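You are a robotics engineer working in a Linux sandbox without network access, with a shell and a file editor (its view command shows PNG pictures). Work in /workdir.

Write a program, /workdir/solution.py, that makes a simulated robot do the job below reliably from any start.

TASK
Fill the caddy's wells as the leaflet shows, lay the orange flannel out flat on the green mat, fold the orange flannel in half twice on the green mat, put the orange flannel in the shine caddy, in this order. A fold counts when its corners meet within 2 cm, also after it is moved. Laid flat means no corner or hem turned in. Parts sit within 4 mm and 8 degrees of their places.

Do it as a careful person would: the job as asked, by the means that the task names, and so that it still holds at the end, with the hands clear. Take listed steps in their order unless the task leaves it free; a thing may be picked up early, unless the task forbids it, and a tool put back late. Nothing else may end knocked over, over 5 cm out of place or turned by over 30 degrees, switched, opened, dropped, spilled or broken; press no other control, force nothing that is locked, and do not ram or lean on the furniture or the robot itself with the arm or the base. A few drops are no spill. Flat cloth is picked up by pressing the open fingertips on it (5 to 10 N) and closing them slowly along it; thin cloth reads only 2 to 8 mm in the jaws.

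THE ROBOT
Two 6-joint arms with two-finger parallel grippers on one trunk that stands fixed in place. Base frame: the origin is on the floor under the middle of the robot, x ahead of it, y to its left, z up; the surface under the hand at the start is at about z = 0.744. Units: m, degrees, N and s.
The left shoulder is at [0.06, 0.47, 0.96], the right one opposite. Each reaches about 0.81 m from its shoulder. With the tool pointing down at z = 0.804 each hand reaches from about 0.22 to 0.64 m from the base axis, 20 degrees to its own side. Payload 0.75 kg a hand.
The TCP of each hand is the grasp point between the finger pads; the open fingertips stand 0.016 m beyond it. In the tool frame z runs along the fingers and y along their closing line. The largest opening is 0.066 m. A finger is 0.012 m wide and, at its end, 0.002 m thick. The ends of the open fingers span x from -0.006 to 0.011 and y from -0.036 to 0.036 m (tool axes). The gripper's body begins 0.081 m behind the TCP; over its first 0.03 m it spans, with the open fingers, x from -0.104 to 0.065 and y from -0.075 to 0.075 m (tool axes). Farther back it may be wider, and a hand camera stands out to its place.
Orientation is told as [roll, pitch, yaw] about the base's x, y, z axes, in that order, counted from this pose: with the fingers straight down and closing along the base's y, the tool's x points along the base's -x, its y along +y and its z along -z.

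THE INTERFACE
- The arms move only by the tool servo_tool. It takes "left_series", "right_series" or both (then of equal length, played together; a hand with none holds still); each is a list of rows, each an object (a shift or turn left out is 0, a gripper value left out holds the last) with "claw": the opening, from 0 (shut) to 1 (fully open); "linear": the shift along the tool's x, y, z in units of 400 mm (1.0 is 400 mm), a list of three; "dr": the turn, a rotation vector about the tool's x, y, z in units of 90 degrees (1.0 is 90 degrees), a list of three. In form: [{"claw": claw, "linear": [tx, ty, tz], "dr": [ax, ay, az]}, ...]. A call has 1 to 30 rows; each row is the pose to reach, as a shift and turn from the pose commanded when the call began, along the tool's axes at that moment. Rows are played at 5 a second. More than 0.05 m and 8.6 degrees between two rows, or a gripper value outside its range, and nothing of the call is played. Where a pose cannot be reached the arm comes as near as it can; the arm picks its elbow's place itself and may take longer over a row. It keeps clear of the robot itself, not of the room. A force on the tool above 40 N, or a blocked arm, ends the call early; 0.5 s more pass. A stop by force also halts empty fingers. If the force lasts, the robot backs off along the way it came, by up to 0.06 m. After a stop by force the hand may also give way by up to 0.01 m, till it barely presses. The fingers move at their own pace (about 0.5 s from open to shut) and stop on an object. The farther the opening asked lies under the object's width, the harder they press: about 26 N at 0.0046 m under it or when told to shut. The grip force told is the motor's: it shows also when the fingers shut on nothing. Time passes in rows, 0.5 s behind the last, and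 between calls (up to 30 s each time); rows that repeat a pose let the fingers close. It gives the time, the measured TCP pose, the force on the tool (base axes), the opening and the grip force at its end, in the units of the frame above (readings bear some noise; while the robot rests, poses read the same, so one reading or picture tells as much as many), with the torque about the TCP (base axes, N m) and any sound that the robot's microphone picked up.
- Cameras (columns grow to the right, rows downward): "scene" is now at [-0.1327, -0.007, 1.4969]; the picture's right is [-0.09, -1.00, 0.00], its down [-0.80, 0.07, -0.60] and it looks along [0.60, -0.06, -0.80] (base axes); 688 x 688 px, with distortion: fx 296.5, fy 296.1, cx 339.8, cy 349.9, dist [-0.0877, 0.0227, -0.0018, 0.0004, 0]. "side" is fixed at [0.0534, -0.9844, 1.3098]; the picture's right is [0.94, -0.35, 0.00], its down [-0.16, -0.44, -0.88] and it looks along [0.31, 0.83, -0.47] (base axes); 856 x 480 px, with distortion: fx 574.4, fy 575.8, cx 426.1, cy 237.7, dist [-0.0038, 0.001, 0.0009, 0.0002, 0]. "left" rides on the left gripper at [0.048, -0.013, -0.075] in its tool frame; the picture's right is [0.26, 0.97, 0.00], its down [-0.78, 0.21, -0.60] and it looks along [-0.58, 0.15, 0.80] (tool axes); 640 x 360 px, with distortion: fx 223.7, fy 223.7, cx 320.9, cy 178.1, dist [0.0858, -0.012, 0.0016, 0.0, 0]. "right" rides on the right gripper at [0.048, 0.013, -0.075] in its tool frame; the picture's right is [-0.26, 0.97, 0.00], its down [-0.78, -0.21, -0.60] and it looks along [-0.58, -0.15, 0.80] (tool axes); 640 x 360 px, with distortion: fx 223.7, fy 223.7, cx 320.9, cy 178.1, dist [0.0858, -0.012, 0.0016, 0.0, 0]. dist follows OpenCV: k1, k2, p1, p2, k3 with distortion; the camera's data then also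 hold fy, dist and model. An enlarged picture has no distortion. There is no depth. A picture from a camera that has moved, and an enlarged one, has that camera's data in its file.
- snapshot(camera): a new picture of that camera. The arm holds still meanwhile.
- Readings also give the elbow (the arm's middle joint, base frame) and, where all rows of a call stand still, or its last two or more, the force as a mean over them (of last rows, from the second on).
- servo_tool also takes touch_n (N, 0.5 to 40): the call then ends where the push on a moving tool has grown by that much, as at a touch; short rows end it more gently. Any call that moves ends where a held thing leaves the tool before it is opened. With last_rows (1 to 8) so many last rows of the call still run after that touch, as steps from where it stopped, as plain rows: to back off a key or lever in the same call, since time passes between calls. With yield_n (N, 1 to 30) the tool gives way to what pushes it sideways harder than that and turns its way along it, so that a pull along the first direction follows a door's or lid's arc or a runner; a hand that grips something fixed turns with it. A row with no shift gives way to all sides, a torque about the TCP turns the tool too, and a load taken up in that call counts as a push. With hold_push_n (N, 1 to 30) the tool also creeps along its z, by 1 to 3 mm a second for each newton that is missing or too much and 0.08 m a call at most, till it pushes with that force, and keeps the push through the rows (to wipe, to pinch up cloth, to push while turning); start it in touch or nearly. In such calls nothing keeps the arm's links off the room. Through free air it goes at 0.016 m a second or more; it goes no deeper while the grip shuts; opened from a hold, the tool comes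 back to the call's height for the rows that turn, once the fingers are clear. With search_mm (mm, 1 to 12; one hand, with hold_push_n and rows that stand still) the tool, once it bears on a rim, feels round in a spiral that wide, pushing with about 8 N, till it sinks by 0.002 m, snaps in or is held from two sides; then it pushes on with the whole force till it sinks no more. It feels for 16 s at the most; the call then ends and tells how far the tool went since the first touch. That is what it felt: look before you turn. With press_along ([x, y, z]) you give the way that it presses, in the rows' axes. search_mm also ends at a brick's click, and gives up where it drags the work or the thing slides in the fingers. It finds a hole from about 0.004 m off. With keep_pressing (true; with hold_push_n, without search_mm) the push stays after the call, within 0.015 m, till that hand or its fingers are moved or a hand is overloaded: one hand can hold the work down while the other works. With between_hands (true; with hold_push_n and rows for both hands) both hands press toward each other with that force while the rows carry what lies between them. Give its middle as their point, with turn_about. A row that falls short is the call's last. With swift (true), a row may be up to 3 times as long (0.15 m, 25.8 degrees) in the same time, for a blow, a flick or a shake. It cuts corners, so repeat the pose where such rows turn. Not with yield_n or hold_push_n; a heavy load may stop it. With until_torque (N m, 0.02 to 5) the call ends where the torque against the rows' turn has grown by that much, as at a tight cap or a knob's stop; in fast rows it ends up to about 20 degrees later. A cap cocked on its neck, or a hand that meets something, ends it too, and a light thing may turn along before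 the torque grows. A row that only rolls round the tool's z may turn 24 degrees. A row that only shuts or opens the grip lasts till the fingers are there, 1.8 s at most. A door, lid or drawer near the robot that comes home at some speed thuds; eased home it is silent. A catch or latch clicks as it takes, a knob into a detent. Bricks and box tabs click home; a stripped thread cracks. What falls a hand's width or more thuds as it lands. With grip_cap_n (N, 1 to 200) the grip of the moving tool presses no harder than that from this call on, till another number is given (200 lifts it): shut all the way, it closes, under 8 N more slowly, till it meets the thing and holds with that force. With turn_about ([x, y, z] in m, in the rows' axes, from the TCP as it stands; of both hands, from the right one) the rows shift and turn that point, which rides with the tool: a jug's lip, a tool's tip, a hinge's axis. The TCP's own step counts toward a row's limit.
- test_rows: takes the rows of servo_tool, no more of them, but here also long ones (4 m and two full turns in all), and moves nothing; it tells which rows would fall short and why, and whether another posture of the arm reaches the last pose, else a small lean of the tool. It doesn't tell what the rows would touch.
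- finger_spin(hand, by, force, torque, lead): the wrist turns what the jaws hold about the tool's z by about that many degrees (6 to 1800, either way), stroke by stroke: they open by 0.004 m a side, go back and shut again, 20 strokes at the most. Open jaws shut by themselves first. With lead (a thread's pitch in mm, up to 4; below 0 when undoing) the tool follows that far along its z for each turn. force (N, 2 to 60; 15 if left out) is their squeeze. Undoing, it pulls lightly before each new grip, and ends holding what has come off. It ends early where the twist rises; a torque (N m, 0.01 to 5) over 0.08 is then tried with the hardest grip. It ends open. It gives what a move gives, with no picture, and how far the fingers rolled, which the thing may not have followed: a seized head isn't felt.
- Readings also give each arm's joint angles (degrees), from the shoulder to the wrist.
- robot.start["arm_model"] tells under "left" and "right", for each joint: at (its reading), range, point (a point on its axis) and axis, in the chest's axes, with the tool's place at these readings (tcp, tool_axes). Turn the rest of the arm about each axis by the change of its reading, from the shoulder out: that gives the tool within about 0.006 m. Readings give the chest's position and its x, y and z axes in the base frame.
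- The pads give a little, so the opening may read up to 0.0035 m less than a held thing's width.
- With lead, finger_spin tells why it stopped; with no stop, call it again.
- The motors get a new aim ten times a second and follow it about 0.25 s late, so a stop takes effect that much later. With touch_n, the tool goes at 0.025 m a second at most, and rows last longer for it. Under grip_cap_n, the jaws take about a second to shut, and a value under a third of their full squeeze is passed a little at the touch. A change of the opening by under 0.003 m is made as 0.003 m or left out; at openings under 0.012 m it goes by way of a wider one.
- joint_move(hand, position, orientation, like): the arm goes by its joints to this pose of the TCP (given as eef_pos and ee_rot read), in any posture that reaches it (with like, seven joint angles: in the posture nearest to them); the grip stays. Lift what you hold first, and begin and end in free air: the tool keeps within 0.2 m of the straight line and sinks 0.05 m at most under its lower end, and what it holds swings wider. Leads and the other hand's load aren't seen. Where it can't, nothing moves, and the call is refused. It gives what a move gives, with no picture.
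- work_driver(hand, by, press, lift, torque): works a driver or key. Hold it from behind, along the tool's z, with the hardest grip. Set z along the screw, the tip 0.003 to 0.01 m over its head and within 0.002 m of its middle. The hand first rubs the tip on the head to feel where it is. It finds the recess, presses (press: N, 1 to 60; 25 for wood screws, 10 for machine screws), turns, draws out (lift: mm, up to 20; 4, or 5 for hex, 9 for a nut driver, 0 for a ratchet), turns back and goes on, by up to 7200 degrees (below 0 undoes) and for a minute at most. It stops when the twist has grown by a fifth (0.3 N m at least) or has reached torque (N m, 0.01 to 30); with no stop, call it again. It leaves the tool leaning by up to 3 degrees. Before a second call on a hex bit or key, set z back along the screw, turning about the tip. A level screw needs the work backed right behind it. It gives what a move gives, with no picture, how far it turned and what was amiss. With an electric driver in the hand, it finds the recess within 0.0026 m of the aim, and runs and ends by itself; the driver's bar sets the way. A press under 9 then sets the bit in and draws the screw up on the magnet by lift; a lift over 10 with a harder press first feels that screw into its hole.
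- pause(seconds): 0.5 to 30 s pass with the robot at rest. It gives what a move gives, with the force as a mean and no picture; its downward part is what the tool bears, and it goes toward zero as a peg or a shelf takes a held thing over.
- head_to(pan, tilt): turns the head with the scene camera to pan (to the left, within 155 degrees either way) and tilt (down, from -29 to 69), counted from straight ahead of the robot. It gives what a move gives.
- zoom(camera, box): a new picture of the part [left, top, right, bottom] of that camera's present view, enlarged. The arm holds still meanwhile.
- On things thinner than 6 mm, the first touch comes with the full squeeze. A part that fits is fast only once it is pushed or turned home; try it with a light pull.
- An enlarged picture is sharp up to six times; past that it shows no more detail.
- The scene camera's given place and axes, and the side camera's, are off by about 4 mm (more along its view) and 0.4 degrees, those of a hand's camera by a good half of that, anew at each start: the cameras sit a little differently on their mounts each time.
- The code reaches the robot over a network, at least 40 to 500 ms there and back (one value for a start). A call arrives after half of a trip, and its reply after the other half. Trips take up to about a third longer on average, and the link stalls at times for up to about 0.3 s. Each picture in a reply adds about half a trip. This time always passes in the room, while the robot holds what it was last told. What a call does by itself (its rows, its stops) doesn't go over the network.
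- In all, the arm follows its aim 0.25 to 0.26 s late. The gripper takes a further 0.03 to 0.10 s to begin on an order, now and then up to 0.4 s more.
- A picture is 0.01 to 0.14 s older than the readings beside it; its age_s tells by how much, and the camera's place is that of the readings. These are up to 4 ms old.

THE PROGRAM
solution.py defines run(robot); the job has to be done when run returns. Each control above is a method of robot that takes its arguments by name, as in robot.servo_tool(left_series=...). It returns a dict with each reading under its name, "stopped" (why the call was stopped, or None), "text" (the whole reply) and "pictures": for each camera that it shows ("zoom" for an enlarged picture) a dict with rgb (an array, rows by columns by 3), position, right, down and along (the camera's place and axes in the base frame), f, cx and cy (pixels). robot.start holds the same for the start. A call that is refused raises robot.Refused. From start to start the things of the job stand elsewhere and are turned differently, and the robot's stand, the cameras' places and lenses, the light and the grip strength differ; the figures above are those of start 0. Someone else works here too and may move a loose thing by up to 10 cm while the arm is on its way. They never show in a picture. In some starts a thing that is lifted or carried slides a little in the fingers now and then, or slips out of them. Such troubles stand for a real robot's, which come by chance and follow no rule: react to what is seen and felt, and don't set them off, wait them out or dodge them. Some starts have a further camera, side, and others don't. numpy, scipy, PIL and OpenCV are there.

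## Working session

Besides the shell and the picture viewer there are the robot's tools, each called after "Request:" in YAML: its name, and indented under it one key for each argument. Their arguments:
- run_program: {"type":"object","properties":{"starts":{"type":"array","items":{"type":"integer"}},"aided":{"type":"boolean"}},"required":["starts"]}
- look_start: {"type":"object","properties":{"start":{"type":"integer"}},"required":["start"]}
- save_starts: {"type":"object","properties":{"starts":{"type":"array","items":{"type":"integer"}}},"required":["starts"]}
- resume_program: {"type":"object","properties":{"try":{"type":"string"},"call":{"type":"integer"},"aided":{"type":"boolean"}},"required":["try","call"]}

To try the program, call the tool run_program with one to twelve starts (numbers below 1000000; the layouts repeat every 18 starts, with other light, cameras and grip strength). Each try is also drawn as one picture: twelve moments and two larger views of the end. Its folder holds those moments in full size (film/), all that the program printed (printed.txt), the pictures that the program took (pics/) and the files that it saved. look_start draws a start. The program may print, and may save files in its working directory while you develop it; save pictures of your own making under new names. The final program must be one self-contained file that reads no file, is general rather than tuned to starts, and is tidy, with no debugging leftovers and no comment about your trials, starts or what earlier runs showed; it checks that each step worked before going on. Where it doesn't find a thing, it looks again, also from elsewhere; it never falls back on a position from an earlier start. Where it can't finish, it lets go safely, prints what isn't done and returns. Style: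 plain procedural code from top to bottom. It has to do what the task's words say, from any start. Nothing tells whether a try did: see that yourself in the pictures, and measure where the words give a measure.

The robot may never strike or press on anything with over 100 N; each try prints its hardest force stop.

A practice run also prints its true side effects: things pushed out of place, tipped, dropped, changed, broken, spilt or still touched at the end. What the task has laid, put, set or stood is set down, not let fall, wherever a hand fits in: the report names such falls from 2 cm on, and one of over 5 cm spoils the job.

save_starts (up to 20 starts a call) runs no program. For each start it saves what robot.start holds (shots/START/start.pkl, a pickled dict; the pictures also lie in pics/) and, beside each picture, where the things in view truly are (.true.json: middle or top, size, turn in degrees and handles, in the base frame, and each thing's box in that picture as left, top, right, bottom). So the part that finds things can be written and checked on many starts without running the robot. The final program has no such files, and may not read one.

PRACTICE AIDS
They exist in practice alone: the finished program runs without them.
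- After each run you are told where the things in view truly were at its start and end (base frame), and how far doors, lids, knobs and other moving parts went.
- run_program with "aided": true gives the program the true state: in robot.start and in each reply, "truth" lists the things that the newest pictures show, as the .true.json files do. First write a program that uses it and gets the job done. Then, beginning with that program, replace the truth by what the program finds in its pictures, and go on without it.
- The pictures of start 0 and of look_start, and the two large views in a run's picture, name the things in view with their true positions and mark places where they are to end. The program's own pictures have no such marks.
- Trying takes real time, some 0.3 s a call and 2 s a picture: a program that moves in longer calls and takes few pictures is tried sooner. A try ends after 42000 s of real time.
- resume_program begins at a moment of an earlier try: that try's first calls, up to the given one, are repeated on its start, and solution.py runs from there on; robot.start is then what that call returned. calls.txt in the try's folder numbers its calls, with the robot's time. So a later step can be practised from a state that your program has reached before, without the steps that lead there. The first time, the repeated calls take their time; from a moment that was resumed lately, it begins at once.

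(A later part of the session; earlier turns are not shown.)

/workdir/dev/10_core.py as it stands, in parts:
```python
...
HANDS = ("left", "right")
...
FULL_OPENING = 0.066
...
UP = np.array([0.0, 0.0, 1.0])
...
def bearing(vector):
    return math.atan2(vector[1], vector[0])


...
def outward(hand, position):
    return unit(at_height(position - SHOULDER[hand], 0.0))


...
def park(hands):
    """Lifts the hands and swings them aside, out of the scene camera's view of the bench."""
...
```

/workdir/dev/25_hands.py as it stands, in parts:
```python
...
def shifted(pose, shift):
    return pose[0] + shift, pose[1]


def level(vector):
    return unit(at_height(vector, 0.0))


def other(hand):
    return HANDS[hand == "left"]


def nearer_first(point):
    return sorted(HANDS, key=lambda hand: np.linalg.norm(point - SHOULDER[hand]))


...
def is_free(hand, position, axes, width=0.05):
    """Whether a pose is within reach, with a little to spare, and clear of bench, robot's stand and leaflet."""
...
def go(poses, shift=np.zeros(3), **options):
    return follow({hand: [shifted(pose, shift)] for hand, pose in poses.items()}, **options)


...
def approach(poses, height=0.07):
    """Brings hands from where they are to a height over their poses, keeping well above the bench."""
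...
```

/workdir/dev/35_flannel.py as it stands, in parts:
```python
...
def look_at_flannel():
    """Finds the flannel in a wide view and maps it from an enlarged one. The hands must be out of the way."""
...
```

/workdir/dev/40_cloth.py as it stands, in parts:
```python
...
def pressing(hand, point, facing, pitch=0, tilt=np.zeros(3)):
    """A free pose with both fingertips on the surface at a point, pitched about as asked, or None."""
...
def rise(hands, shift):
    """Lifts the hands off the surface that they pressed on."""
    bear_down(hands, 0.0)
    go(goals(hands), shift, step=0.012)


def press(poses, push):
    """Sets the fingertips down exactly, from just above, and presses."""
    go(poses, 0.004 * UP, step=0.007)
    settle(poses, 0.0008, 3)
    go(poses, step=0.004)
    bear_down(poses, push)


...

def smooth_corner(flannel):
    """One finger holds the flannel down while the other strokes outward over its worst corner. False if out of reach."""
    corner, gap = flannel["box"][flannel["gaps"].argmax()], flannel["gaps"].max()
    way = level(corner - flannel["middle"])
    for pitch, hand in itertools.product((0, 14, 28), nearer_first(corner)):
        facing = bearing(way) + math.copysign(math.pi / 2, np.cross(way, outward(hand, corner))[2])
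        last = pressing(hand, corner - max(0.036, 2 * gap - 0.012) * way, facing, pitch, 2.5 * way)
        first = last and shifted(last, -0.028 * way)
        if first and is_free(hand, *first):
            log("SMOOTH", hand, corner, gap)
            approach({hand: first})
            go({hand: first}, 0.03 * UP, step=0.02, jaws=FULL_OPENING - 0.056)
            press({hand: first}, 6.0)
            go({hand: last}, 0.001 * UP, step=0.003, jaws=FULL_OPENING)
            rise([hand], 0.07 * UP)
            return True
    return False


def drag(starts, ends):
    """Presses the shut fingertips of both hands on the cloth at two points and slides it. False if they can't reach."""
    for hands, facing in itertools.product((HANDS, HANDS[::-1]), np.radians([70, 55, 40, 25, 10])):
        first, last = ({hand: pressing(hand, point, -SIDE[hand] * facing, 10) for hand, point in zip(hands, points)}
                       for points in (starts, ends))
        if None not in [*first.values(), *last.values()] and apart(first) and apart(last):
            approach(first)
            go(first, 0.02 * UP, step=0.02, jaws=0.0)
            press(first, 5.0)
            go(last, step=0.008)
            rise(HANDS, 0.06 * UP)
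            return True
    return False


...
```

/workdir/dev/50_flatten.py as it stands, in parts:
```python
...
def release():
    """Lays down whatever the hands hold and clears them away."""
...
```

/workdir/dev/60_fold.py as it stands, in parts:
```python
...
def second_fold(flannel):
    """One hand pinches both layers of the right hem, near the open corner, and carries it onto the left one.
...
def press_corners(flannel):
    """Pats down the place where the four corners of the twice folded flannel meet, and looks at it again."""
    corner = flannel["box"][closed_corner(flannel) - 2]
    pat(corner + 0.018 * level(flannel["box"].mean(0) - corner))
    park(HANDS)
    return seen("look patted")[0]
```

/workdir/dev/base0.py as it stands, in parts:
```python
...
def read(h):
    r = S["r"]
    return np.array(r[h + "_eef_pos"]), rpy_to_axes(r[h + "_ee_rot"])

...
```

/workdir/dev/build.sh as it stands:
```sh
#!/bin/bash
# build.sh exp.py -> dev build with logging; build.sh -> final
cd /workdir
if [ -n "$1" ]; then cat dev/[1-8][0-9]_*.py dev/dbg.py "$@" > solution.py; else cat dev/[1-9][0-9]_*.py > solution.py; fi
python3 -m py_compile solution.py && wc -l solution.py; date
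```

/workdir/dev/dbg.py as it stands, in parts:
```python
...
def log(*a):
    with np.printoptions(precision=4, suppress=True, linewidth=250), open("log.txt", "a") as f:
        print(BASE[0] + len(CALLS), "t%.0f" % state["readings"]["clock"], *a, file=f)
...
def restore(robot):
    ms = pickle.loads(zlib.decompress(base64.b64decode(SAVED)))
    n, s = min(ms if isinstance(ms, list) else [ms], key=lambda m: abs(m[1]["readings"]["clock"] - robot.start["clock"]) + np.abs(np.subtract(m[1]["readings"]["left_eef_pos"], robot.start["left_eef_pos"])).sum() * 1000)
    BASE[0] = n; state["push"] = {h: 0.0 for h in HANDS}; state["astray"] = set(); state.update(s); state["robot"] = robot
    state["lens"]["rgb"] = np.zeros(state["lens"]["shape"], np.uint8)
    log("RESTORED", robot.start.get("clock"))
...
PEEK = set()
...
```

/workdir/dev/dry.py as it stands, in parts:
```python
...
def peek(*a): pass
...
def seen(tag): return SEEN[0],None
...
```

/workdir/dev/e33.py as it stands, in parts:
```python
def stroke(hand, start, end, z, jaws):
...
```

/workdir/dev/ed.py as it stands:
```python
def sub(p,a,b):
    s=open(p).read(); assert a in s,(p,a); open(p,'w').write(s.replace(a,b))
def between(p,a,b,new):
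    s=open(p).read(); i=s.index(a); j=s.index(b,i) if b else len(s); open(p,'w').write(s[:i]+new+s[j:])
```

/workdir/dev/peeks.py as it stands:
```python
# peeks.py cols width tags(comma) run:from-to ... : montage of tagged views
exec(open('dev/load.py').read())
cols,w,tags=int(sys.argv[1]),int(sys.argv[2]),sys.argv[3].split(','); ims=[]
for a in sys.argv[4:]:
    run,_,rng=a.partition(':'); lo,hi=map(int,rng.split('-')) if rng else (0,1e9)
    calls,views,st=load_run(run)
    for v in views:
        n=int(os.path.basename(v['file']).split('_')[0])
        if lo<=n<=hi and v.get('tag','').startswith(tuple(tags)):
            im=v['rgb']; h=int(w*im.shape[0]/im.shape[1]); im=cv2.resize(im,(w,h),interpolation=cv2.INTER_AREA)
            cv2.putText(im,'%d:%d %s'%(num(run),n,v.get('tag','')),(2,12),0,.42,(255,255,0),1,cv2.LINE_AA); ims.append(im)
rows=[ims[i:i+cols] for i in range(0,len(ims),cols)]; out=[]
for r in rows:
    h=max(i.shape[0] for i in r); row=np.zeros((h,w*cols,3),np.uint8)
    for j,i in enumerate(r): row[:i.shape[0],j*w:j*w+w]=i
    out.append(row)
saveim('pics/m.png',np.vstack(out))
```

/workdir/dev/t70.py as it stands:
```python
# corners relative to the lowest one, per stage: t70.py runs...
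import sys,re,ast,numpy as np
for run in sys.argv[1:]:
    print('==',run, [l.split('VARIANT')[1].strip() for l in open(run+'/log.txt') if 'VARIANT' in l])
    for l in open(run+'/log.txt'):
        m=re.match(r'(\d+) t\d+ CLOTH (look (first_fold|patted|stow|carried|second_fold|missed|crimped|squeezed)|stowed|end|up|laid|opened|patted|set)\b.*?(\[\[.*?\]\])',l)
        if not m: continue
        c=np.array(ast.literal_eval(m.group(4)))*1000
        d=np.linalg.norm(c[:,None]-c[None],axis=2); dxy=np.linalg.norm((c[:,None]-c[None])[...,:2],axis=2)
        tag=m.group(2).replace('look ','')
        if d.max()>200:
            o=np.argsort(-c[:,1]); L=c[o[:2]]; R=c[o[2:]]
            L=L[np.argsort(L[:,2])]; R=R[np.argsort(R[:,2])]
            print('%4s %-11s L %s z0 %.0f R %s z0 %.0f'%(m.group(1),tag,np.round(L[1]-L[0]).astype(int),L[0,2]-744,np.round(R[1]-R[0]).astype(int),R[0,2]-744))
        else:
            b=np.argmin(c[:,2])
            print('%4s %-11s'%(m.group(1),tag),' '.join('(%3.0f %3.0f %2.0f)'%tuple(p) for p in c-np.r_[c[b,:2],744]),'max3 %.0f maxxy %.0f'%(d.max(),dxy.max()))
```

```bash
cd /workdir; python3 dev/t70.py runs/093_start{1,3,5,9,11,14,16,20,24,28} | grep -v -E " (up|laid) " | cut -c1-120; python3 dev/peeks.py 6 250 "look first,look second,look patted,look stow" runs/093_start{1,3,5,9,11,14,16,20,24,28}
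```

```text
== runs/093_start1 []
 281 first_fold  L [13 -4 14] z0 -1 R [18  5  8] z0 -3
 303 opened      (  9  -1 10) ( 23  -1 26) (  1 -16 14) (  0   0 -1) max3 35 maxxy 27
 309 second_fold (  9  -1 10) ( 22   6 18) (  0 -16 14) (  0   0 -1) max3 31 maxxy 31
 320 patted      (  8  -1  8) ( 22   7 15) ( -1 -16 11) (  0   0 -1) max3 33 maxxy 33
 341 stow        (  8  -7 12) ( 24 -11 14) ( -7 -18 17) (  0   0  6) max3 32 maxxy 32
== runs/093_start3 []
 323 first_fold  L [12  2  4] z0 1 R [12  6  8] z0 1
 343 opened      (  1   6  3) ( 15   2 24) ( 16 -11 20) (  0   0  1) max3 28 maxxy 23
 348 second_fold (  1   6  3) ( 14   3 23) ( 16 -10 20) (  0   0  1) max3 28 maxxy 22
 359 patted      ( -1   5  2) ( 22  -4 16) ( 15  -9 12) (  0   0  1) max3 28 maxxy 25
 380 stow        (  4   1  5) ( 17 -19 20) (  8 -19 18) (  0   0  3) max3 31 maxxy 25
 391 patted      (  4   1  5) ( 14 -24 13) (  8 -21 21) (  0   0  3) max3 30 maxxy 28
 391 end         (  4   1  5) ( 14 -24 13) (  8 -21 21) (  0   0  3) max3 30 maxxy 28
== runs/093_start5 []
 278 first_fold  L [ 7 -3 15] z0 1 R [14  6  7] z0 1
 299 opened      (  3   3 10) (  6   7 23) (  4  -5 28) (  0   0  1) max3 28 maxxy 12
 304 second_fold (  3   3 10) (  5  10 18) (  1   2 22) (  0   0  1) max3 21 maxxy 11
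 315 patted      (  2   3  8) (  3  11 13) (  0   3 15) (  0   0  1) max3 17 maxxy 11
 336 stow        (  5   2 12) ( 11   3 17) (  3  -2 18) (  0   0  5) max3 17 maxxy 11
 347 patted      (  5   3 10) ( 11   4 14) (  4  -2 16) (  0   0  5) max3 15 maxxy 12
 347 end         (  5   3 10) ( 11   4 14) (  4  -2 16) (  0   0  5) max3 15 maxxy 12
== runs/093_start9 []
 298 first_fold  L [13 -4  4] z0 1 R [11  0  6] z0 1
 319 opened      (  0   0  1) (  7  -3 24) ( -2   7 20) (  3  -1  3) max3 24 maxxy 13
 324 second_fold (  0   0  1) (  4   5 20) ( -4  10 13) (  3  -1  3) max3 20 maxxy 13
 335 patted      (  0   0  1) (  2   6 16) ( -4  10 12) (  3  -1  3) max3 16 maxxy 13
 356 stow        (  0   0  4) (  9  -9 21) (  4   7 17) (  3  -1  5) max3 21 maxxy 17
== runs/093_start11 []
 300 first_fold  L [-7  1  9] z0 4 R [ 15 -11   5] z0 1
 320 opened      (-10   2 11) ( 15 -35 29) ( 11   7 31) (  0   0  3) max3 48 maxxy 45
 325 second_fold (-10   3 11) (  6  -2 31) (  5  23 14) (  0   0  3) max3 30 maxxy 25
 335 patted      (  0   0  6) ( 11   1 18) ( 18  21  7) (  5  -2  6) max3 28 maxxy 28
 356 stow        (  0   0  9) (  8  -9 20) ( 24   7 16) (  2  -2  9) max3 26 maxxy 25
== runs/093_start14 []
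 288 first_fold  L [4 0 1] z0 5 R [-10  -1   2] z0 8
 308 opened      ( -2   4  2) (  0   0  1) (  8 -31 26) (  5  -6 31) max3 44 maxxy 36
 313 second_fold (  0   0  1) (  7  -3  1) ( 11  -9 21) (  4   1 15) max3 25 maxxy 14
 324 patted      (  0   0  1) (  7  -4  1) ( 15  -8  8) (  3   2 11) max3 18 maxxy 17
 345 stow        ( -1   7  4) (  0   0  3) ( -1  -7 18) (  1   6 14) max3 20 maxxy 14
 356 patted      ( -1   7  4) (  0   0  3) (  0  -7 17) (  2   6 13) max3 19 maxxy 14
 356 end         ( -1   7  4) (  0   0  3) (  0  -7 17) (  2   6 13) max3 19 maxxy 14
== runs/093_start16 []
 291 first_fold  L [ 5 -3 16] z0 1 R [-2  5  5] z0 1
 310 opened      (  0   0  1) (  5   0  8) (  9  -7 37) ( 29 -48  6) max3 56 maxxy 56
 315 second_fold (  0   0  1) (  3   0  9) (  2  13 19) ( 33 -30 32) max3 55 maxxy 53
 326 patted      (  0   0  1) (  2   0  7) (  1  15 12) ( 31 -26 34) max3 55 maxxy 51
 345 stow        (  0   0  7) (  1  -1 12) ( 10   6 19) ( -3 -39 38) max3 51 maxxy 47
 356 patted      (  0   0  4) (  1  -1 10) ( 10   6 15) ( -3 -37 38) max3 50 maxxy 45
 356 end         (  0   0  4) (  1  -1 10) ( 10   6 15) ( -3 -37 38) max3 50 maxxy 45
== runs/093_start20 []
 331 first_fold  L [-10   6  10] z0 3 R [10  0  6] z0 5
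 352 opened      (-12   5 12) (  6 -29 38) (-15  -7 35) (  0   0  3) max3 46 maxxy 38
 357 second_fold (-12   5 12) (  6 -29 38) (-15  -7 35) (  0   0  3) max3 46 maxxy 38
 368 patted      ( -9   3  5) (  9 -25 32) (-14  -5 10) (  0   0  4) max3 43 maxxy 33
 389 stow        (  0   0  8) (-13 -20 28) ( -5  -2 17) (  2  -5  8) max3 31 maxxy 24
 400 patted      (  0   0  7) (-13 -20 28) ( -5  -2 16) (  2  -5  7) max3 32 maxxy 24
== runs/093_start24 []
 310 first_fold  L [14 -3  3] z0 1 R [-3  2  3] z0 1
 331 opened      (  0   0  1) (  6  -1  9) ( 17  11 21) ( 21 -42 25) max3 53 maxxy 53
 336 second_fold (  0   0  1) (  6  -1 10) ( 16  14 16) ( 23 -17 30) max3 41 maxxy 32
 347 patted      (  0   0  1) (  4   0  8) ( 14  17 11) ( 24 -13 30) max3 40 maxxy 32
 368 stow        (  0   0  3) (  3  -2 10) ( 25   1 18) ( 14 -29 31) max3 43 maxxy 32
 379 patted      (  0   0  3) (  3  -2 10) ( 24   1 16) ( 14 -29 31) max3 43 maxxy 32
 379 end         (  0   0  3) (  3  -2 10) ( 24   1 16) ( 14 -29 31) max3 43 maxxy 32
== runs/093_start28 []
 315 first_fold  L [9 1 5] z0 1 R [ 7  5 21] z0 -3
 336 opened      ( -2   0  3) (  0   0  1) ( 15 -16 28) ( 18  10 27) max3 35 maxxy 26
 341 second_fold (  0   0  1) (  3   0  1) ( 15  -5 22) ( 18  17  9) max3 26 maxxy 25
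 352 patted      ( -4   0  2) (  0   0  1) ( 10  -5 17) ( 14  17  6) max3 25 maxxy 25
 373 stow        (  0   0  5) (  0   0  3) ( 12 -16 23) ( 27   4 12) max3 29 maxxy 27
```

View /workdir/pics/m.png

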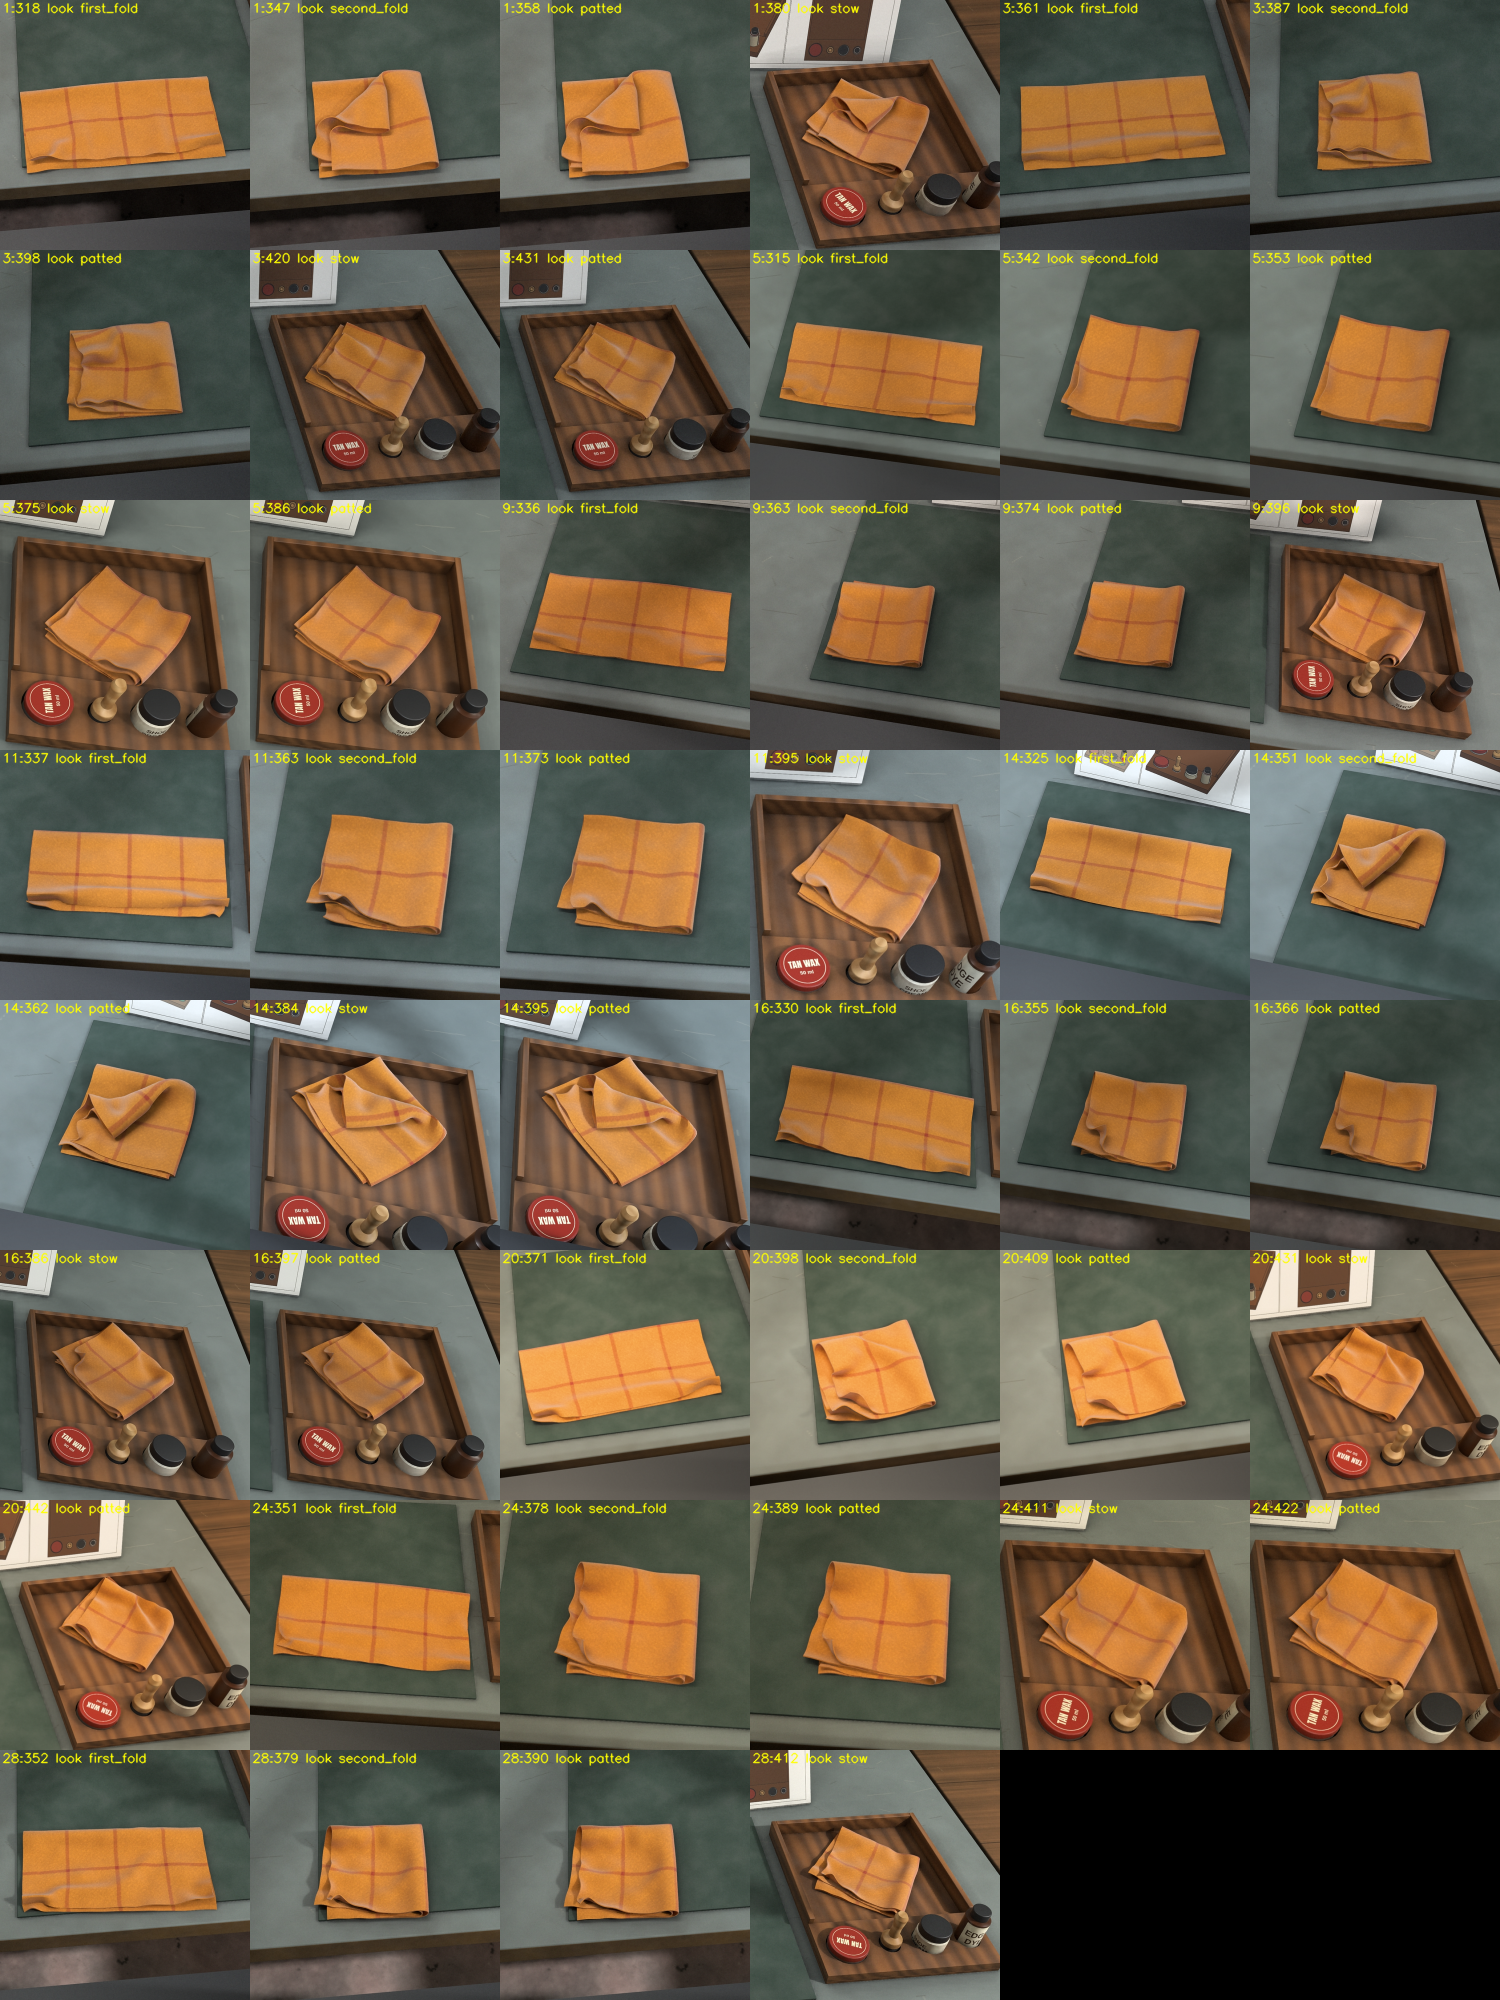

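```bash
cd /workdir && for s in 7 12; do grep -E "FLAT\?|TURN|DRAW|SMOOTH|HANG|STOP|SHORT" runs/093_start$s/log.txt | awk '$1>150' | sed -E 's/  +/ /g' | cut -c1-100 | head -40; done; python3 dev/peeks.py 6 250 "look round" runs/093_start{7,12}; grep -c "look round" runs/093*/log.txt | tr '\n' ' '
```

```text
153 t206 STOPPED servo_tool stopped in row 12 (right hand): the held thing left the tool; the comman
239 t325 FLAT? dents 0.015 gaps 0.023 tucks 0.045
239 t325 FLAT? dents 0.015 gaps 0.023 tucks 0.045
239 t325 DRAW left [0.5439 0.1176 0.745 ] 82 [ 0.3349 -0.04 0.774 ]
257 t355 FLAT? dents 0.020 gaps 0.036 tucks 0.026
257 t355 FLAT? dents 0.020 gaps 0.036 tucks 0.026
257 t355 TURN left 18 18 249 [ 0.3264 0.1115 0.332 -0.0787] span 0.205
283 t403 FLAT? dents 0.022 gaps 0.030 tucks 0.032
283 t403 FLAT? dents 0.022 gaps 0.030 tucks 0.032
283 t403 TURN left 18 18 221 [ 0.3485 -0.0243 0.3153 -0.2026] span 0.181
309 t449 FLAT? dents 0.011 gaps 0.007 tucks 0.040
309 t449 FLAT? dents 0.011 gaps 0.007 tucks 0.040
309 t449 TURN left 18 18 243 [ 0.3329 0.0179 0.3109 -0.1842] span 0.204
335 t496 FLAT? dents 0.002 gaps 0.006 tucks 0.021
335 t496 FLAT? dents 0.002 gaps 0.006 tucks 0.021
335 t496 TURN left 18 18 235 [ 0.3309 0.0041 0.3151 -0.1911] span 0.196
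361 t544 FLAT? dents 0.004 gaps 0.014 tucks 0.003
361 t544 FLAT? dents 0.004 gaps 0.014 tucks 0.003
361 t544 TURN left 18 18 238 [ 0.3223 -0.0084 0.3103 -0.2054] span 0.199
387 t596 FLAT? dents 0.005 gaps 0.015 tucks 0.039
387 t596 FLAT? dents 0.005 gaps 0.015 tucks 0.039
387 t596 TURN left 18 18 236 [ 0.364 -0.0021 0.317 -0.191 ] span 0.196
413 t642 FLAT? dents 0.009 gaps 0.014 tucks 0.039
413 t642 FLAT? dents 0.009 gaps 0.014 tucks 0.039
413 t642 TURN left 18 18 237 [ 0.338 0. 0.309 -0.1922] span 0.197
439 t690 FLAT? dents 0.004 gaps 0.008 tucks 0.020
439 t690 FLAT? dents 0.004 gaps 0.008 tucks 0.020
439 t690 TURN left 18 18 239 [ 0.3384 0.0041 0.3138 -0.1937] span 0.200
465 t736 FLAT? dents 0.006 gaps 0.005 tucks 0.003
465 t736 FLAT? dents 0.006 gaps 0.005 tucks 0.003
465 t736 TURN left 18 18 225 [ 0.3166 -0.019 0.3072 -0.2025] span 0.185
474 t752 STOPPED servo_tool stopped in row 12 (left hand): the held thing left the tool; the command
495 t787 FLAT? dents 0.004 gaps 0.015 tucks 0.023
495 t787 FLAT? dents 0.004 gaps 0.015 tucks 0.023
495 t787 TURN left 18 18 236 [ 0.3332 0.0074 0.3162 -0.1887] span 0.197
521 t838 FLAT? dents 0.006 gaps 0.008 tucks 0.005
521 t838 FLAT? dents 0.006 gaps 0.008 tucks 0.005
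521 t838 TURN left 18 18 218 [ 0.312 -0.0276 0.3055 -0.2058] span 0.179
218 t345 FLAT? dents 0.013 gaps 0.028 tucks 0.034
218 t345 FLAT? dents 0.013 gaps 0.028 tucks 0.034
218 t345 DRAW left [0.4597 0.2167 0.745 ] 46 [ 0.33 -0.04 0.774]
236 t379 FLAT? dents 0.020 gaps 0.036 tucks 0.028
236 t379 FLAT? dents 0.020 gaps 0.036 tucks 0.028
236 t379 TURN left 18 18 253 [ 0.3114 0.0794 0.3464 -0.0939] span 0.201
259 t427 FLAT? dents 0.079 gaps 0.043 tucks 0.046
259 t427 FLAT? dents 0.079 gaps 0.043 tucks 0.046
259 t427 DRAW right [ 0.4692 -0.1488 0.745 ] 58 [0.33 0.04 0.774]
276 t462 FLAT? dents 0.079 gaps 0.081 tucks 0.046
276 t462 FLAT? dents 0.079 gaps 0.081 tucks 0.046
276 t462 TURN left 18 18 256 [ 0.4345 0.086 0.2838 -0.0008] span 0.214
300 t516 FLAT? dents 0.047 gaps 0.047 tucks 0.029
300 t516 FLAT? dents 0.047 gaps 0.047 tucks 0.029
300 t516 DRAW right [ 0.4236 -0.0035 0.745 ] -34 [0.33 0.04 0.774]
318 t548 FLAT? dents 0.079 gaps 0.061 tucks 0.034
318 t548 FLAT? dents 0.079 gaps 0.061 tucks 0.034
318 t548 TURN left 18 18 238 [ 0.2903 -0.0092 0.4657 -0.095 ] span 0.198
345 t604 FLAT? dents 0.008 gaps 0.016 tucks 0.007
345 t604 FLAT? dents 0.008 gaps 0.016 tucks 0.007
345 t604 TURN left 18 18 273 [0.5591 0.069 0.3273 0.0442] span 0.233
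348 t615 SHORT left n: row 2 (row 2: the arm would meet the other arm; short by 0.015 m and 0.0 degr
351 t619 SHORT right an: row 1 (row 1: the arm would meet the other arm; short by 0.004 m and 1.0 de
375 t664 FLAT? dents 0.003 gaps 0.029 tucks 0.030
375 t664 FLAT? dents 0.003 gaps 0.029 tucks 0.030
375 t664 TURN left 18 18 272 [ 0.3467 0.059 0.3131 -0.1664] span 0.233
401 t717 FLAT? dents 0.005 gaps 0.032 tucks 0.011
401 t717 FLAT? dents 0.005 gaps 0.032 tucks 0.011
401 t717 SMOOTH left [0.5984 0.0533 0.745 ] 0.031699014537702505
415 t742 FLAT? dents 0.006 gaps 0.007 tucks 0.012
415 t742 FLAT? dents 0.006 gaps 0.007 tucks 0.012
415 t742 TURN left 18 18 269 [ 0.3263 0.061 0.3065 -0.1663] span 0.229
441 t795 FLAT? dents 0.007 gaps 0.019 tucks 0.034
441 t795 FLAT? dents 0.007 gaps 0.019 tucks 0.034
441 t795 TURN left 18 18 237 [ 0.3219 0.0272 0.3148 -0.1697] span 0.198
467 t848 FLAT? dents 0.003 gaps 0.025 tucks 0.009
467 t848 FLAT? dents 0.003 gaps 0.025 tucks 0.009
467 t848 SMOOTH left [0.5782 0.0746 0.745 ] 0.02536986378360892
runs/093_start1/log.txt:6 runs/093_start11/log.txt:8 runs/093_start12/log.txt:24 runs/093_start14/log.txt:6 runs/093_start16/log.txt:6 runs/093_start20/log.txt:8 runs/093_start24/log.txt:6 runs/093_start28/log.txt:8 runs/093_start3/log.txt:8 runs/093_start5/log.txt:6 runs/093_start7/log.txt:24 runs/093_start9/log.txt:8 
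```

View /workdir/pics/m.png

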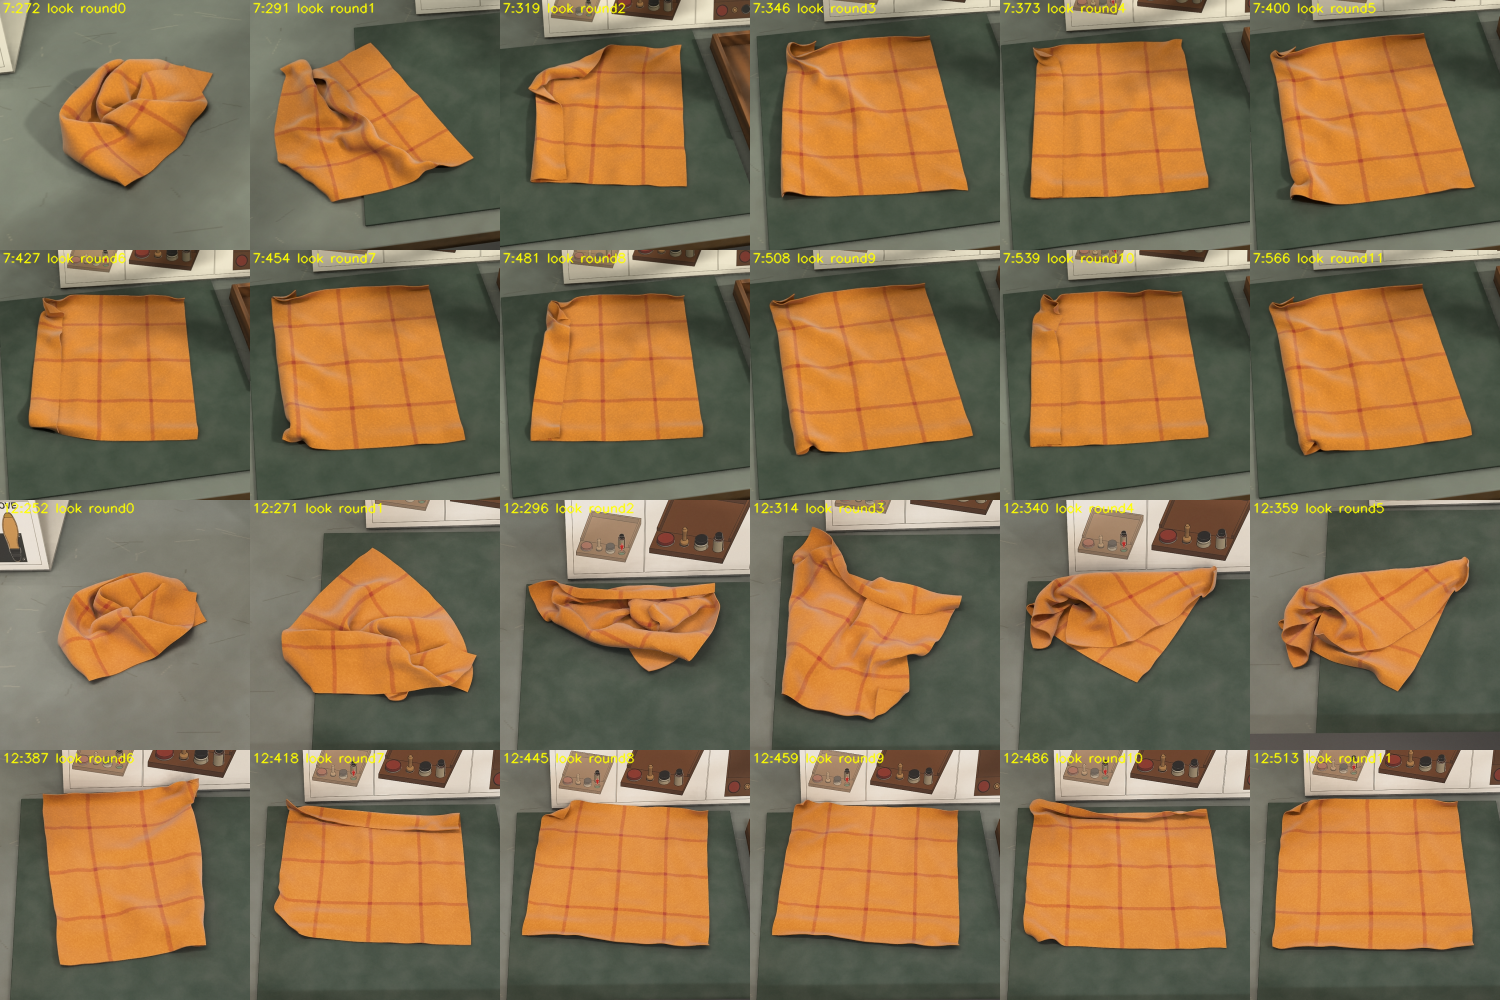

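```bash
cd /workdir
cat dev/t71.py; python3 dev/t71.py 370 $(for s in 1 3 11 20 24 28; do echo "runs/093_start$s:first_fold:NL runs/093_start$s:first_fold:NR"; done)
```

```text
# t71.py out-size run:tag:corner ... : crops of scene zooms round a true corner (FL NL NR FR)
exec(open('dev/load.py').read())
import re, ast
ims=[]
for a in sys.argv[2:]:
    run,tag,which=a.split(':'); calls,views,st=load_run('runs/'+run)
    v=[v for v in views if v.get('tag','')=='look '+tag][0]
    c=np.array(v['truth']['orange flannel']['own_corners']); m=c.mean(0)
    d={'FL':(1,1),'NL':(-1,1),'NR':(-1,-1),'FR':(1,-1)}[which]
    p=c[np.argmax((c-m)[:,:2]@d)]; print(a,p, np.round(p-m,3))
    p=p+np.r_[st['mat'][:2]-np.array(v['truth']['green mat']['top'][:2]),0] if 'green mat' in v['truth'] else p
    u=project(v,np.array([p]))[0]; q=project(v,np.array([np.r_[p[:2]-0.015*np.array(d),0.75]]))[0].astype(int); r=70
    im=np.ascontiguousarray(np.pad(v['rgb'],((r,r),(r,r),(0,0)))[q[1]:q[1]+2*r,q[0]:q[0]+2*r]); s=int(sys.argv[1])
    im=cv2.resize(im,(s,s),interpolation=cv2.INTER_CUBIC); cv2.circle(im,tuple(((u-q+r)*s/2/r).astype(int)),4,(0,0,255),1)
    cv2.putText(im,a[4:],(2,12),0,.42,(255,255,0),1,cv2.LINE_AA); ims.append(im)
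while len(ims)%5: ims.append(0*ims[0])
saveim('pics/m.png',np.vstack([np.hstack(ims[i:i+5]) for i in range(0,len(ims),5)]))Traceback (most recent call last):
  File "/workdir/dev/t71.py", line 6, in <module>
    run,tag,which=a.split(':'); calls,views,st=load_run('runs/'+run)
                                               ~~~~~~~~^^^^^^^^^^^^^
  File "<string>", line 8, in load_run
FileNotFoundError: [Errno 2] No such file or directory: 'runs/runs/093_start1/log.pkl'
```

```bash
cd /workdir && sed -i 's/r=70/r=95/; s/len(ims)%5/len(ims)%4/; s/ims\[i:i+5\]) for i in range(0,len(ims),5)/ims[i:i+4]) for i in range(0,len(ims),4)/; s/; print(a,p, np.round(p-m,3))//' dev/t71.py && python3 dev/t71.py 370 $(for s in 1 3 11 20 24 28; do echo "093_start$s:first_fold:NL 093_start$s:first_fold:NR"; done); grep -h -E "FREE|DOUBLED" runs/093_start{1,3,11,20,24,28}/log.txt | tail -32 | cut -c1-90
```

```text
247 t345 FREE [-0.0256  0.134  -0.0098 -0.1385] flaw 0.007
269 t384 FREE [-0.0269  0.1181 -0.011  -0.1565] flaw 0.004
273 t392 FREE [-0.0377  0.1381 -0.022  -0.137 ] flaw 0.004
281 t406 DOUBLED [0.072 0.077 0.076]
261 t372 FREE [-0.0149  0.1141 -0.0097 -0.1066] flaw 0.034
265 t379 FREE [-0.0243  0.117  -0.0193 -0.104 ] flaw 0.034
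289 t425 FREE [-0.0277  0.1459 -0.0231 -0.1284] flaw 0.004
311 t464 FREE [-0.0095  0.1249  0.0055 -0.151 ] flaw 0.004
315 t472 FREE [-0.0093  0.1399  0.005  -0.1364] flaw 0.005
323 t486 DOUBLED [0.065 0.068 0.068]
244 t346 FREE [-0.0058  0.1492 -0.0086 -0.1237] flaw 0.007
248 t354 FREE [-0.0201  0.136  -0.0211 -0.137 ] flaw 0.007
270 t393 FREE [-0.0044  0.1439 -0.0087 -0.1337] flaw 0.005
292 t430 FREE [-0.0058  0.1366 -0.003  -0.1354] flaw 0.012
300 t444 DOUBLED [0.06  0.062 0.062]
275 t496 FREE [ 0.0209  0.1626  0.0003 -0.1108] flaw 0.007
279 t505 FREE [-0.0059  0.1227 -0.0044 -0.1523] flaw 0.007
301 t555 FREE [-0.0076  0.1326 -0.0061 -0.1394] flaw 0.009
323 t600 FREE [-0.0122  0.1335 -0.002  -0.1416] flaw 0.012
331 t616 DOUBLED [0.061 0.061 0.058]
272 t449 FREE [-0.0087  0.1528 -0.0062 -0.1184] flaw 0.008
276 t457 FREE [-0.0184  0.1336 -0.0123 -0.1383] flaw 0.007
298 t501 FREE [ 0.0066  0.1558 -0.012  -0.1173] flaw 0.003
302 t510 FREE [-0.      0.1338 -0.0143 -0.1399] flaw 0.003
310 t525 DOUBLED [0.058 0.06  0.06 ]
251 t378 FREE [ 0.0331  0.1344  0.0185 -0.139 ] flaw 0.026
255 t386 FREE [-0.0099  0.1294  0.0019 -0.1413] flaw 0.009
277 t425 FREE [ 0.0083  0.1607 -0.0067 -0.1109] flaw 0.004
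281 t432 FREE [-0.0159  0.1306 -0.023  -0.1422] flaw 0.004
303 t472 FREE [-0.0123  0.151  -0.0292 -0.1223] flaw 0.004
307 t479 FREE [-0.018   0.139  -0.0402 -0.1346] flaw 0.005
315 t493 DOUBLED [0.065 0.07  0.075]
```

View /workdir/pics/m.png

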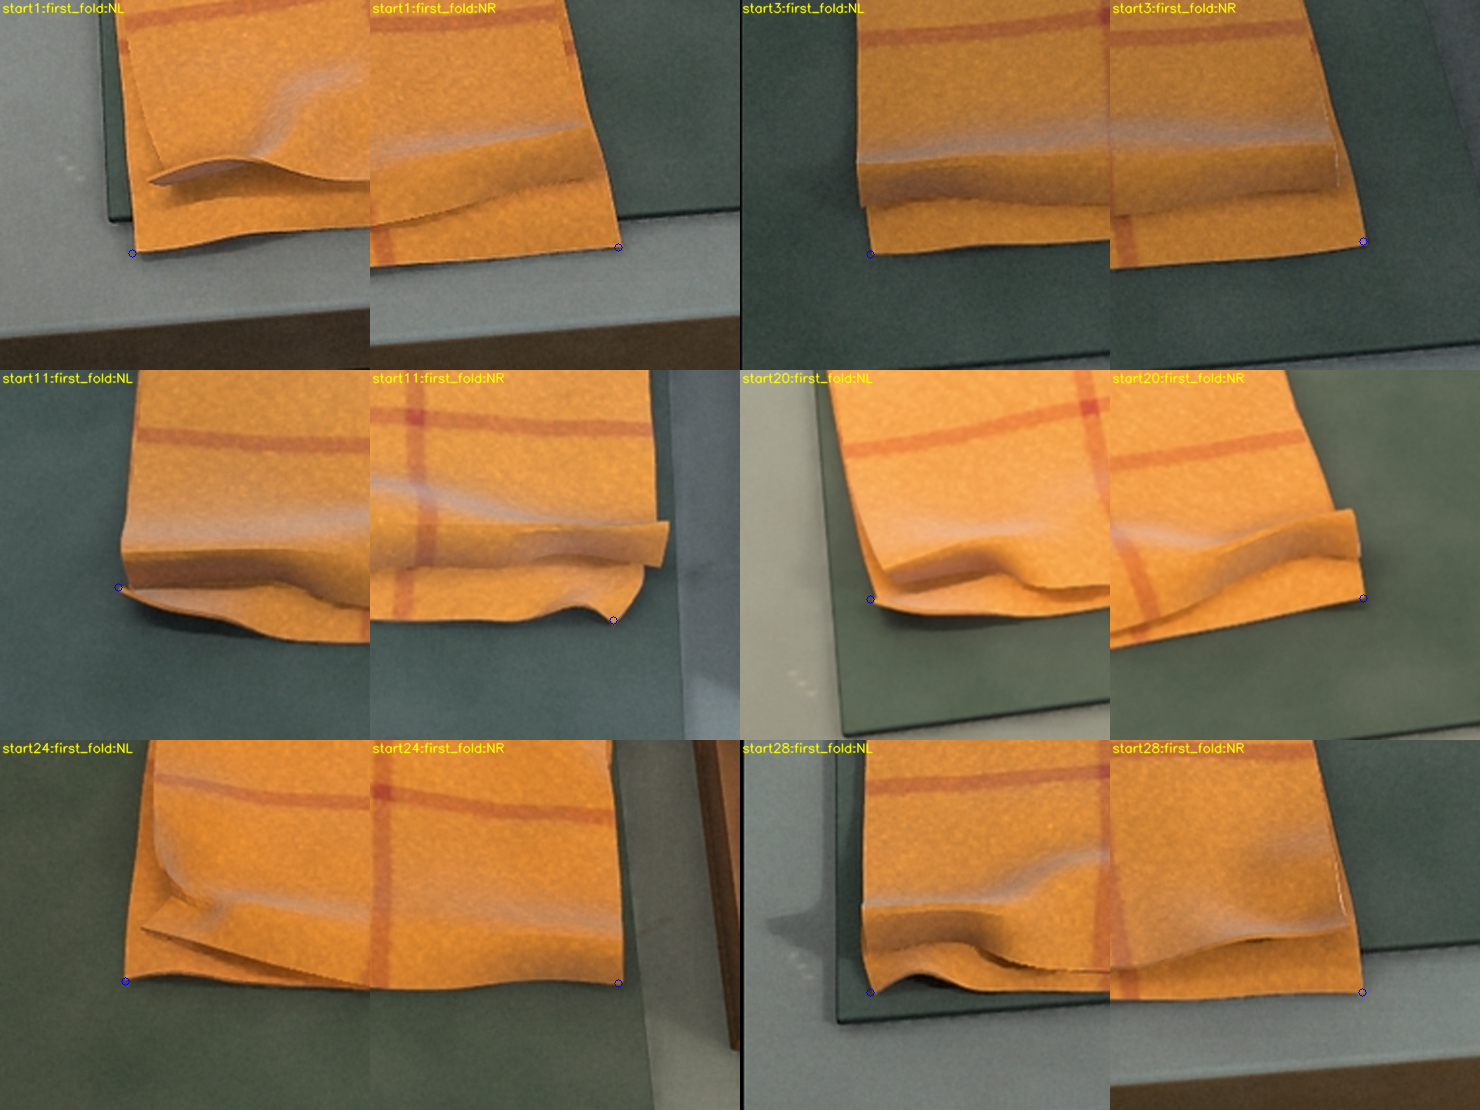

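```bash
cd /workdir && python3 - <<'E'
exec(open('dev/ed.py').read())
p='dev/40_cloth.py'
between(p,'def smooth_corner','def drag(','''def stroke(end, way, push=6.0):
    """One finger holds the cloth down while the other strokes it along a way to an end. False if no hand reaches it."""
    for pitch, hand in itertools.product((0, 14, 28), nearer_first(end)):
        facing = bearing(way) + math.copysign(math.pi / 2, np.cross(way, outward(hand, end))[2])
        last = pressing(hand, end - FULL_OPENING / 2 * way, facing, pitch, 2.5 * way)
        first = last and shifted(last, -0.028 * way)
        if first and is_free(hand, *first):
            log("STROKE", hand, end, "%.0f" % math.degrees(facing), pitch)
            park([other(hand)])
            approach({hand: first})
            go({hand: first}, 0.03 * UP, step=0.02, jaws=FULL_OPENING - 0.056)
            press({hand: first}, push)
            go({hand: last}, 0.001 * UP, step=0.003, jaws=FULL_OPENING)
            peek([hand], "swept")
            rise([hand], 0.06 * UP)
            return True
    return False


def smooth_corner(flannel):
    """Strokes outward over the corner that lacks most."""
    corner, gap = flannel["box"][flannel["gaps"].argmax()], flannel["gaps"].max()
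    way = level(corner - flannel["middle"])
    return stroke(corner - max(0.003, 2 * gap - 0.045) * way, way)


''')
sub('dev/t70.py','first_fold|patted','first_fold|ironed|patted')
open('dev/e48.py','w').write('''
def iron_hem(flannel, insets):
    left, right = flannel["box"][1:3]
    along = level(right - left)
    for end, sign in ((left, 1), (right, -1)):
        for inset in insets:
            stroke(end + sign * inset * along, np.cross(along, UP))
    park(HANDS)
    return seen("look ironed")[0]

def iron_corner(flannel, inset):
    far, near = flannel["box"][:2]
    along = level(far - near)
    stroke(near + inset * along, np.cross(UP, along))
    park(HANDS)
    return seen("look ironed")[0]

@guarded
def run(robot):
    restore(robot); PEEK.update(["opened"])
    f = look_at_flannel()
    f = iron_hem(f, [0.015])
    f = iron_hem(f, [0.06])
    second_fold(f); release()
    f = seen("look second_fold")[0]
    f = iron_corner(f, 0.04)
    f = iron_corner(f, 0.018)
    press_corners(f)
''')
E
cat dev/resume.py; python3 dev/resume.py runs/093_start3 "look first_fold" runs/093_start24 "look first_fold" runs/093_start11 "look first_fold" runs/093_start20 "look first_fold"; dev/build.sh dev/_state.py dev/e48.py
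```

```text
# resume.py run mark [run mark ...] -> dev/_state.py
import sys, pickle, base64, zlib
ms = []
for run, mark in zip(sys.argv[1::2], sys.argv[2::2]):
    m = pickle.load(open(run + '/marks.pkl', 'rb'))[mark]; ms.append(m)
    print(run, 'call', m[0], 'clock', m[1]['readings']['clock'])
open('/workdir/dev/_state.py', 'w').write('\nSAVED = %r\n' % base64.b64encode(zlib.compress(pickle.dumps(ms))))
runs/093_start3 call 323 clock 485.5
runs/093_start24 call 310 clock 525.1
runs/093_start11 call 300 clock 443.7
runs/093_start20 call 331 clock 616.4
2363 solution.py
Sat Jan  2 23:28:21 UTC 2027
```

Request:
resume_program:
  try: "093_start3"
  call: 323
  aided: true

```text
start 3: the program ran to its end; ended at 669 s after 116 calls; force stops 0; side effects: none; picture: runs/094_start3/film.png
truly, at the start (base frame, m): wax tin middle [0.38, 0.354, 0.753], turned -11.0 degrees; dauber middle [0.336, 0.139, 0.779], turned -23.0 degrees; cream jar middle [0.301, 0.279, 0.764], turned 109.0 degrees; edge dye bottle middle [0.296, 0.374, 0.777], turned -120.0 degrees; orange flannel middle [0.579, 0.285, 0.755], its own corners [[0.613, 0.268, 0.741], [0.58, 0.194, 0.741], [0.61, 0.187, 0.741], [0.486, 0.32, 0.741]], 35% lying open; green mat top [0.445, -0.085, 0.744], turned -90.0 degrees; caddy top [0.475, -0.41, 0.746], turned -90.0 degrees; steel shank middle [0.38, 0.523, 0.76], turned 0.0 degrees; heel dowel middle [0.473, 0.525, 0.769], turned 0.0 degrees; heel dowel middle [0.518, 0.525, 0.769], turned 0.0 degrees; rubber top piece middle [0.344, 0.585, 0.762], turned 0.0 degrees; cork filler middle [0.447, 0.586, 0.76], turned 0.0 degrees; toe plate middle [0.541, 0.585, 0.761], turned 0.0 degrees
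truly, at the end (base frame, m): wax tin middle [0.329, -0.326, 0.759], turned -86.0 degrees; dauber middle [0.33, -0.388, 0.785], turned -30.0 degrees; cream jar middle [0.329, -0.445, 0.77], turned -51.0 degrees; edge dye bottle middle [0.329, -0.503, 0.783], turned 73.0 degrees; orange flannel middle [0.355, -0.03, 0.751], its own corners [[0.291, 0.037, 0.746], [0.302, 0.046, 0.762], [0.31, 0.036, 0.757], [0.293, 0.034, 0.745]], 27% lying open; green mat top [0.445, -0.085, 0.744], turned -90.0 degrees; caddy top [0.473, -0.409, 0.746], turned -90.0 degrees; rubber top piece middle [0.344, 0.585, 0.762], turned 0.0 degrees; dark heel lift middle [0.344, 0.673, 0.761], turned 0.0 degrees; steel shank middle [0.38, 0.523, 0.76], turned 0.0 degrees; cork filler middle [0.447, 0.586, 0.76], turned 0.0 degrees; dark heel lift middle [0.444, 0.673, 0.761], turned 0.0 degrees; parts board middle [0.445, 0.665, 0.756], turned -90.0 degrees; heel dowel middle [0.473, 0.525, 0.769], turned 0.0 degrees; leather sole middle [0.445, 0.773, 0.768], turned 0.0 degrees; heel dowel middle [0.518, 0.525, 0.769], turned 0.0 degrees
```

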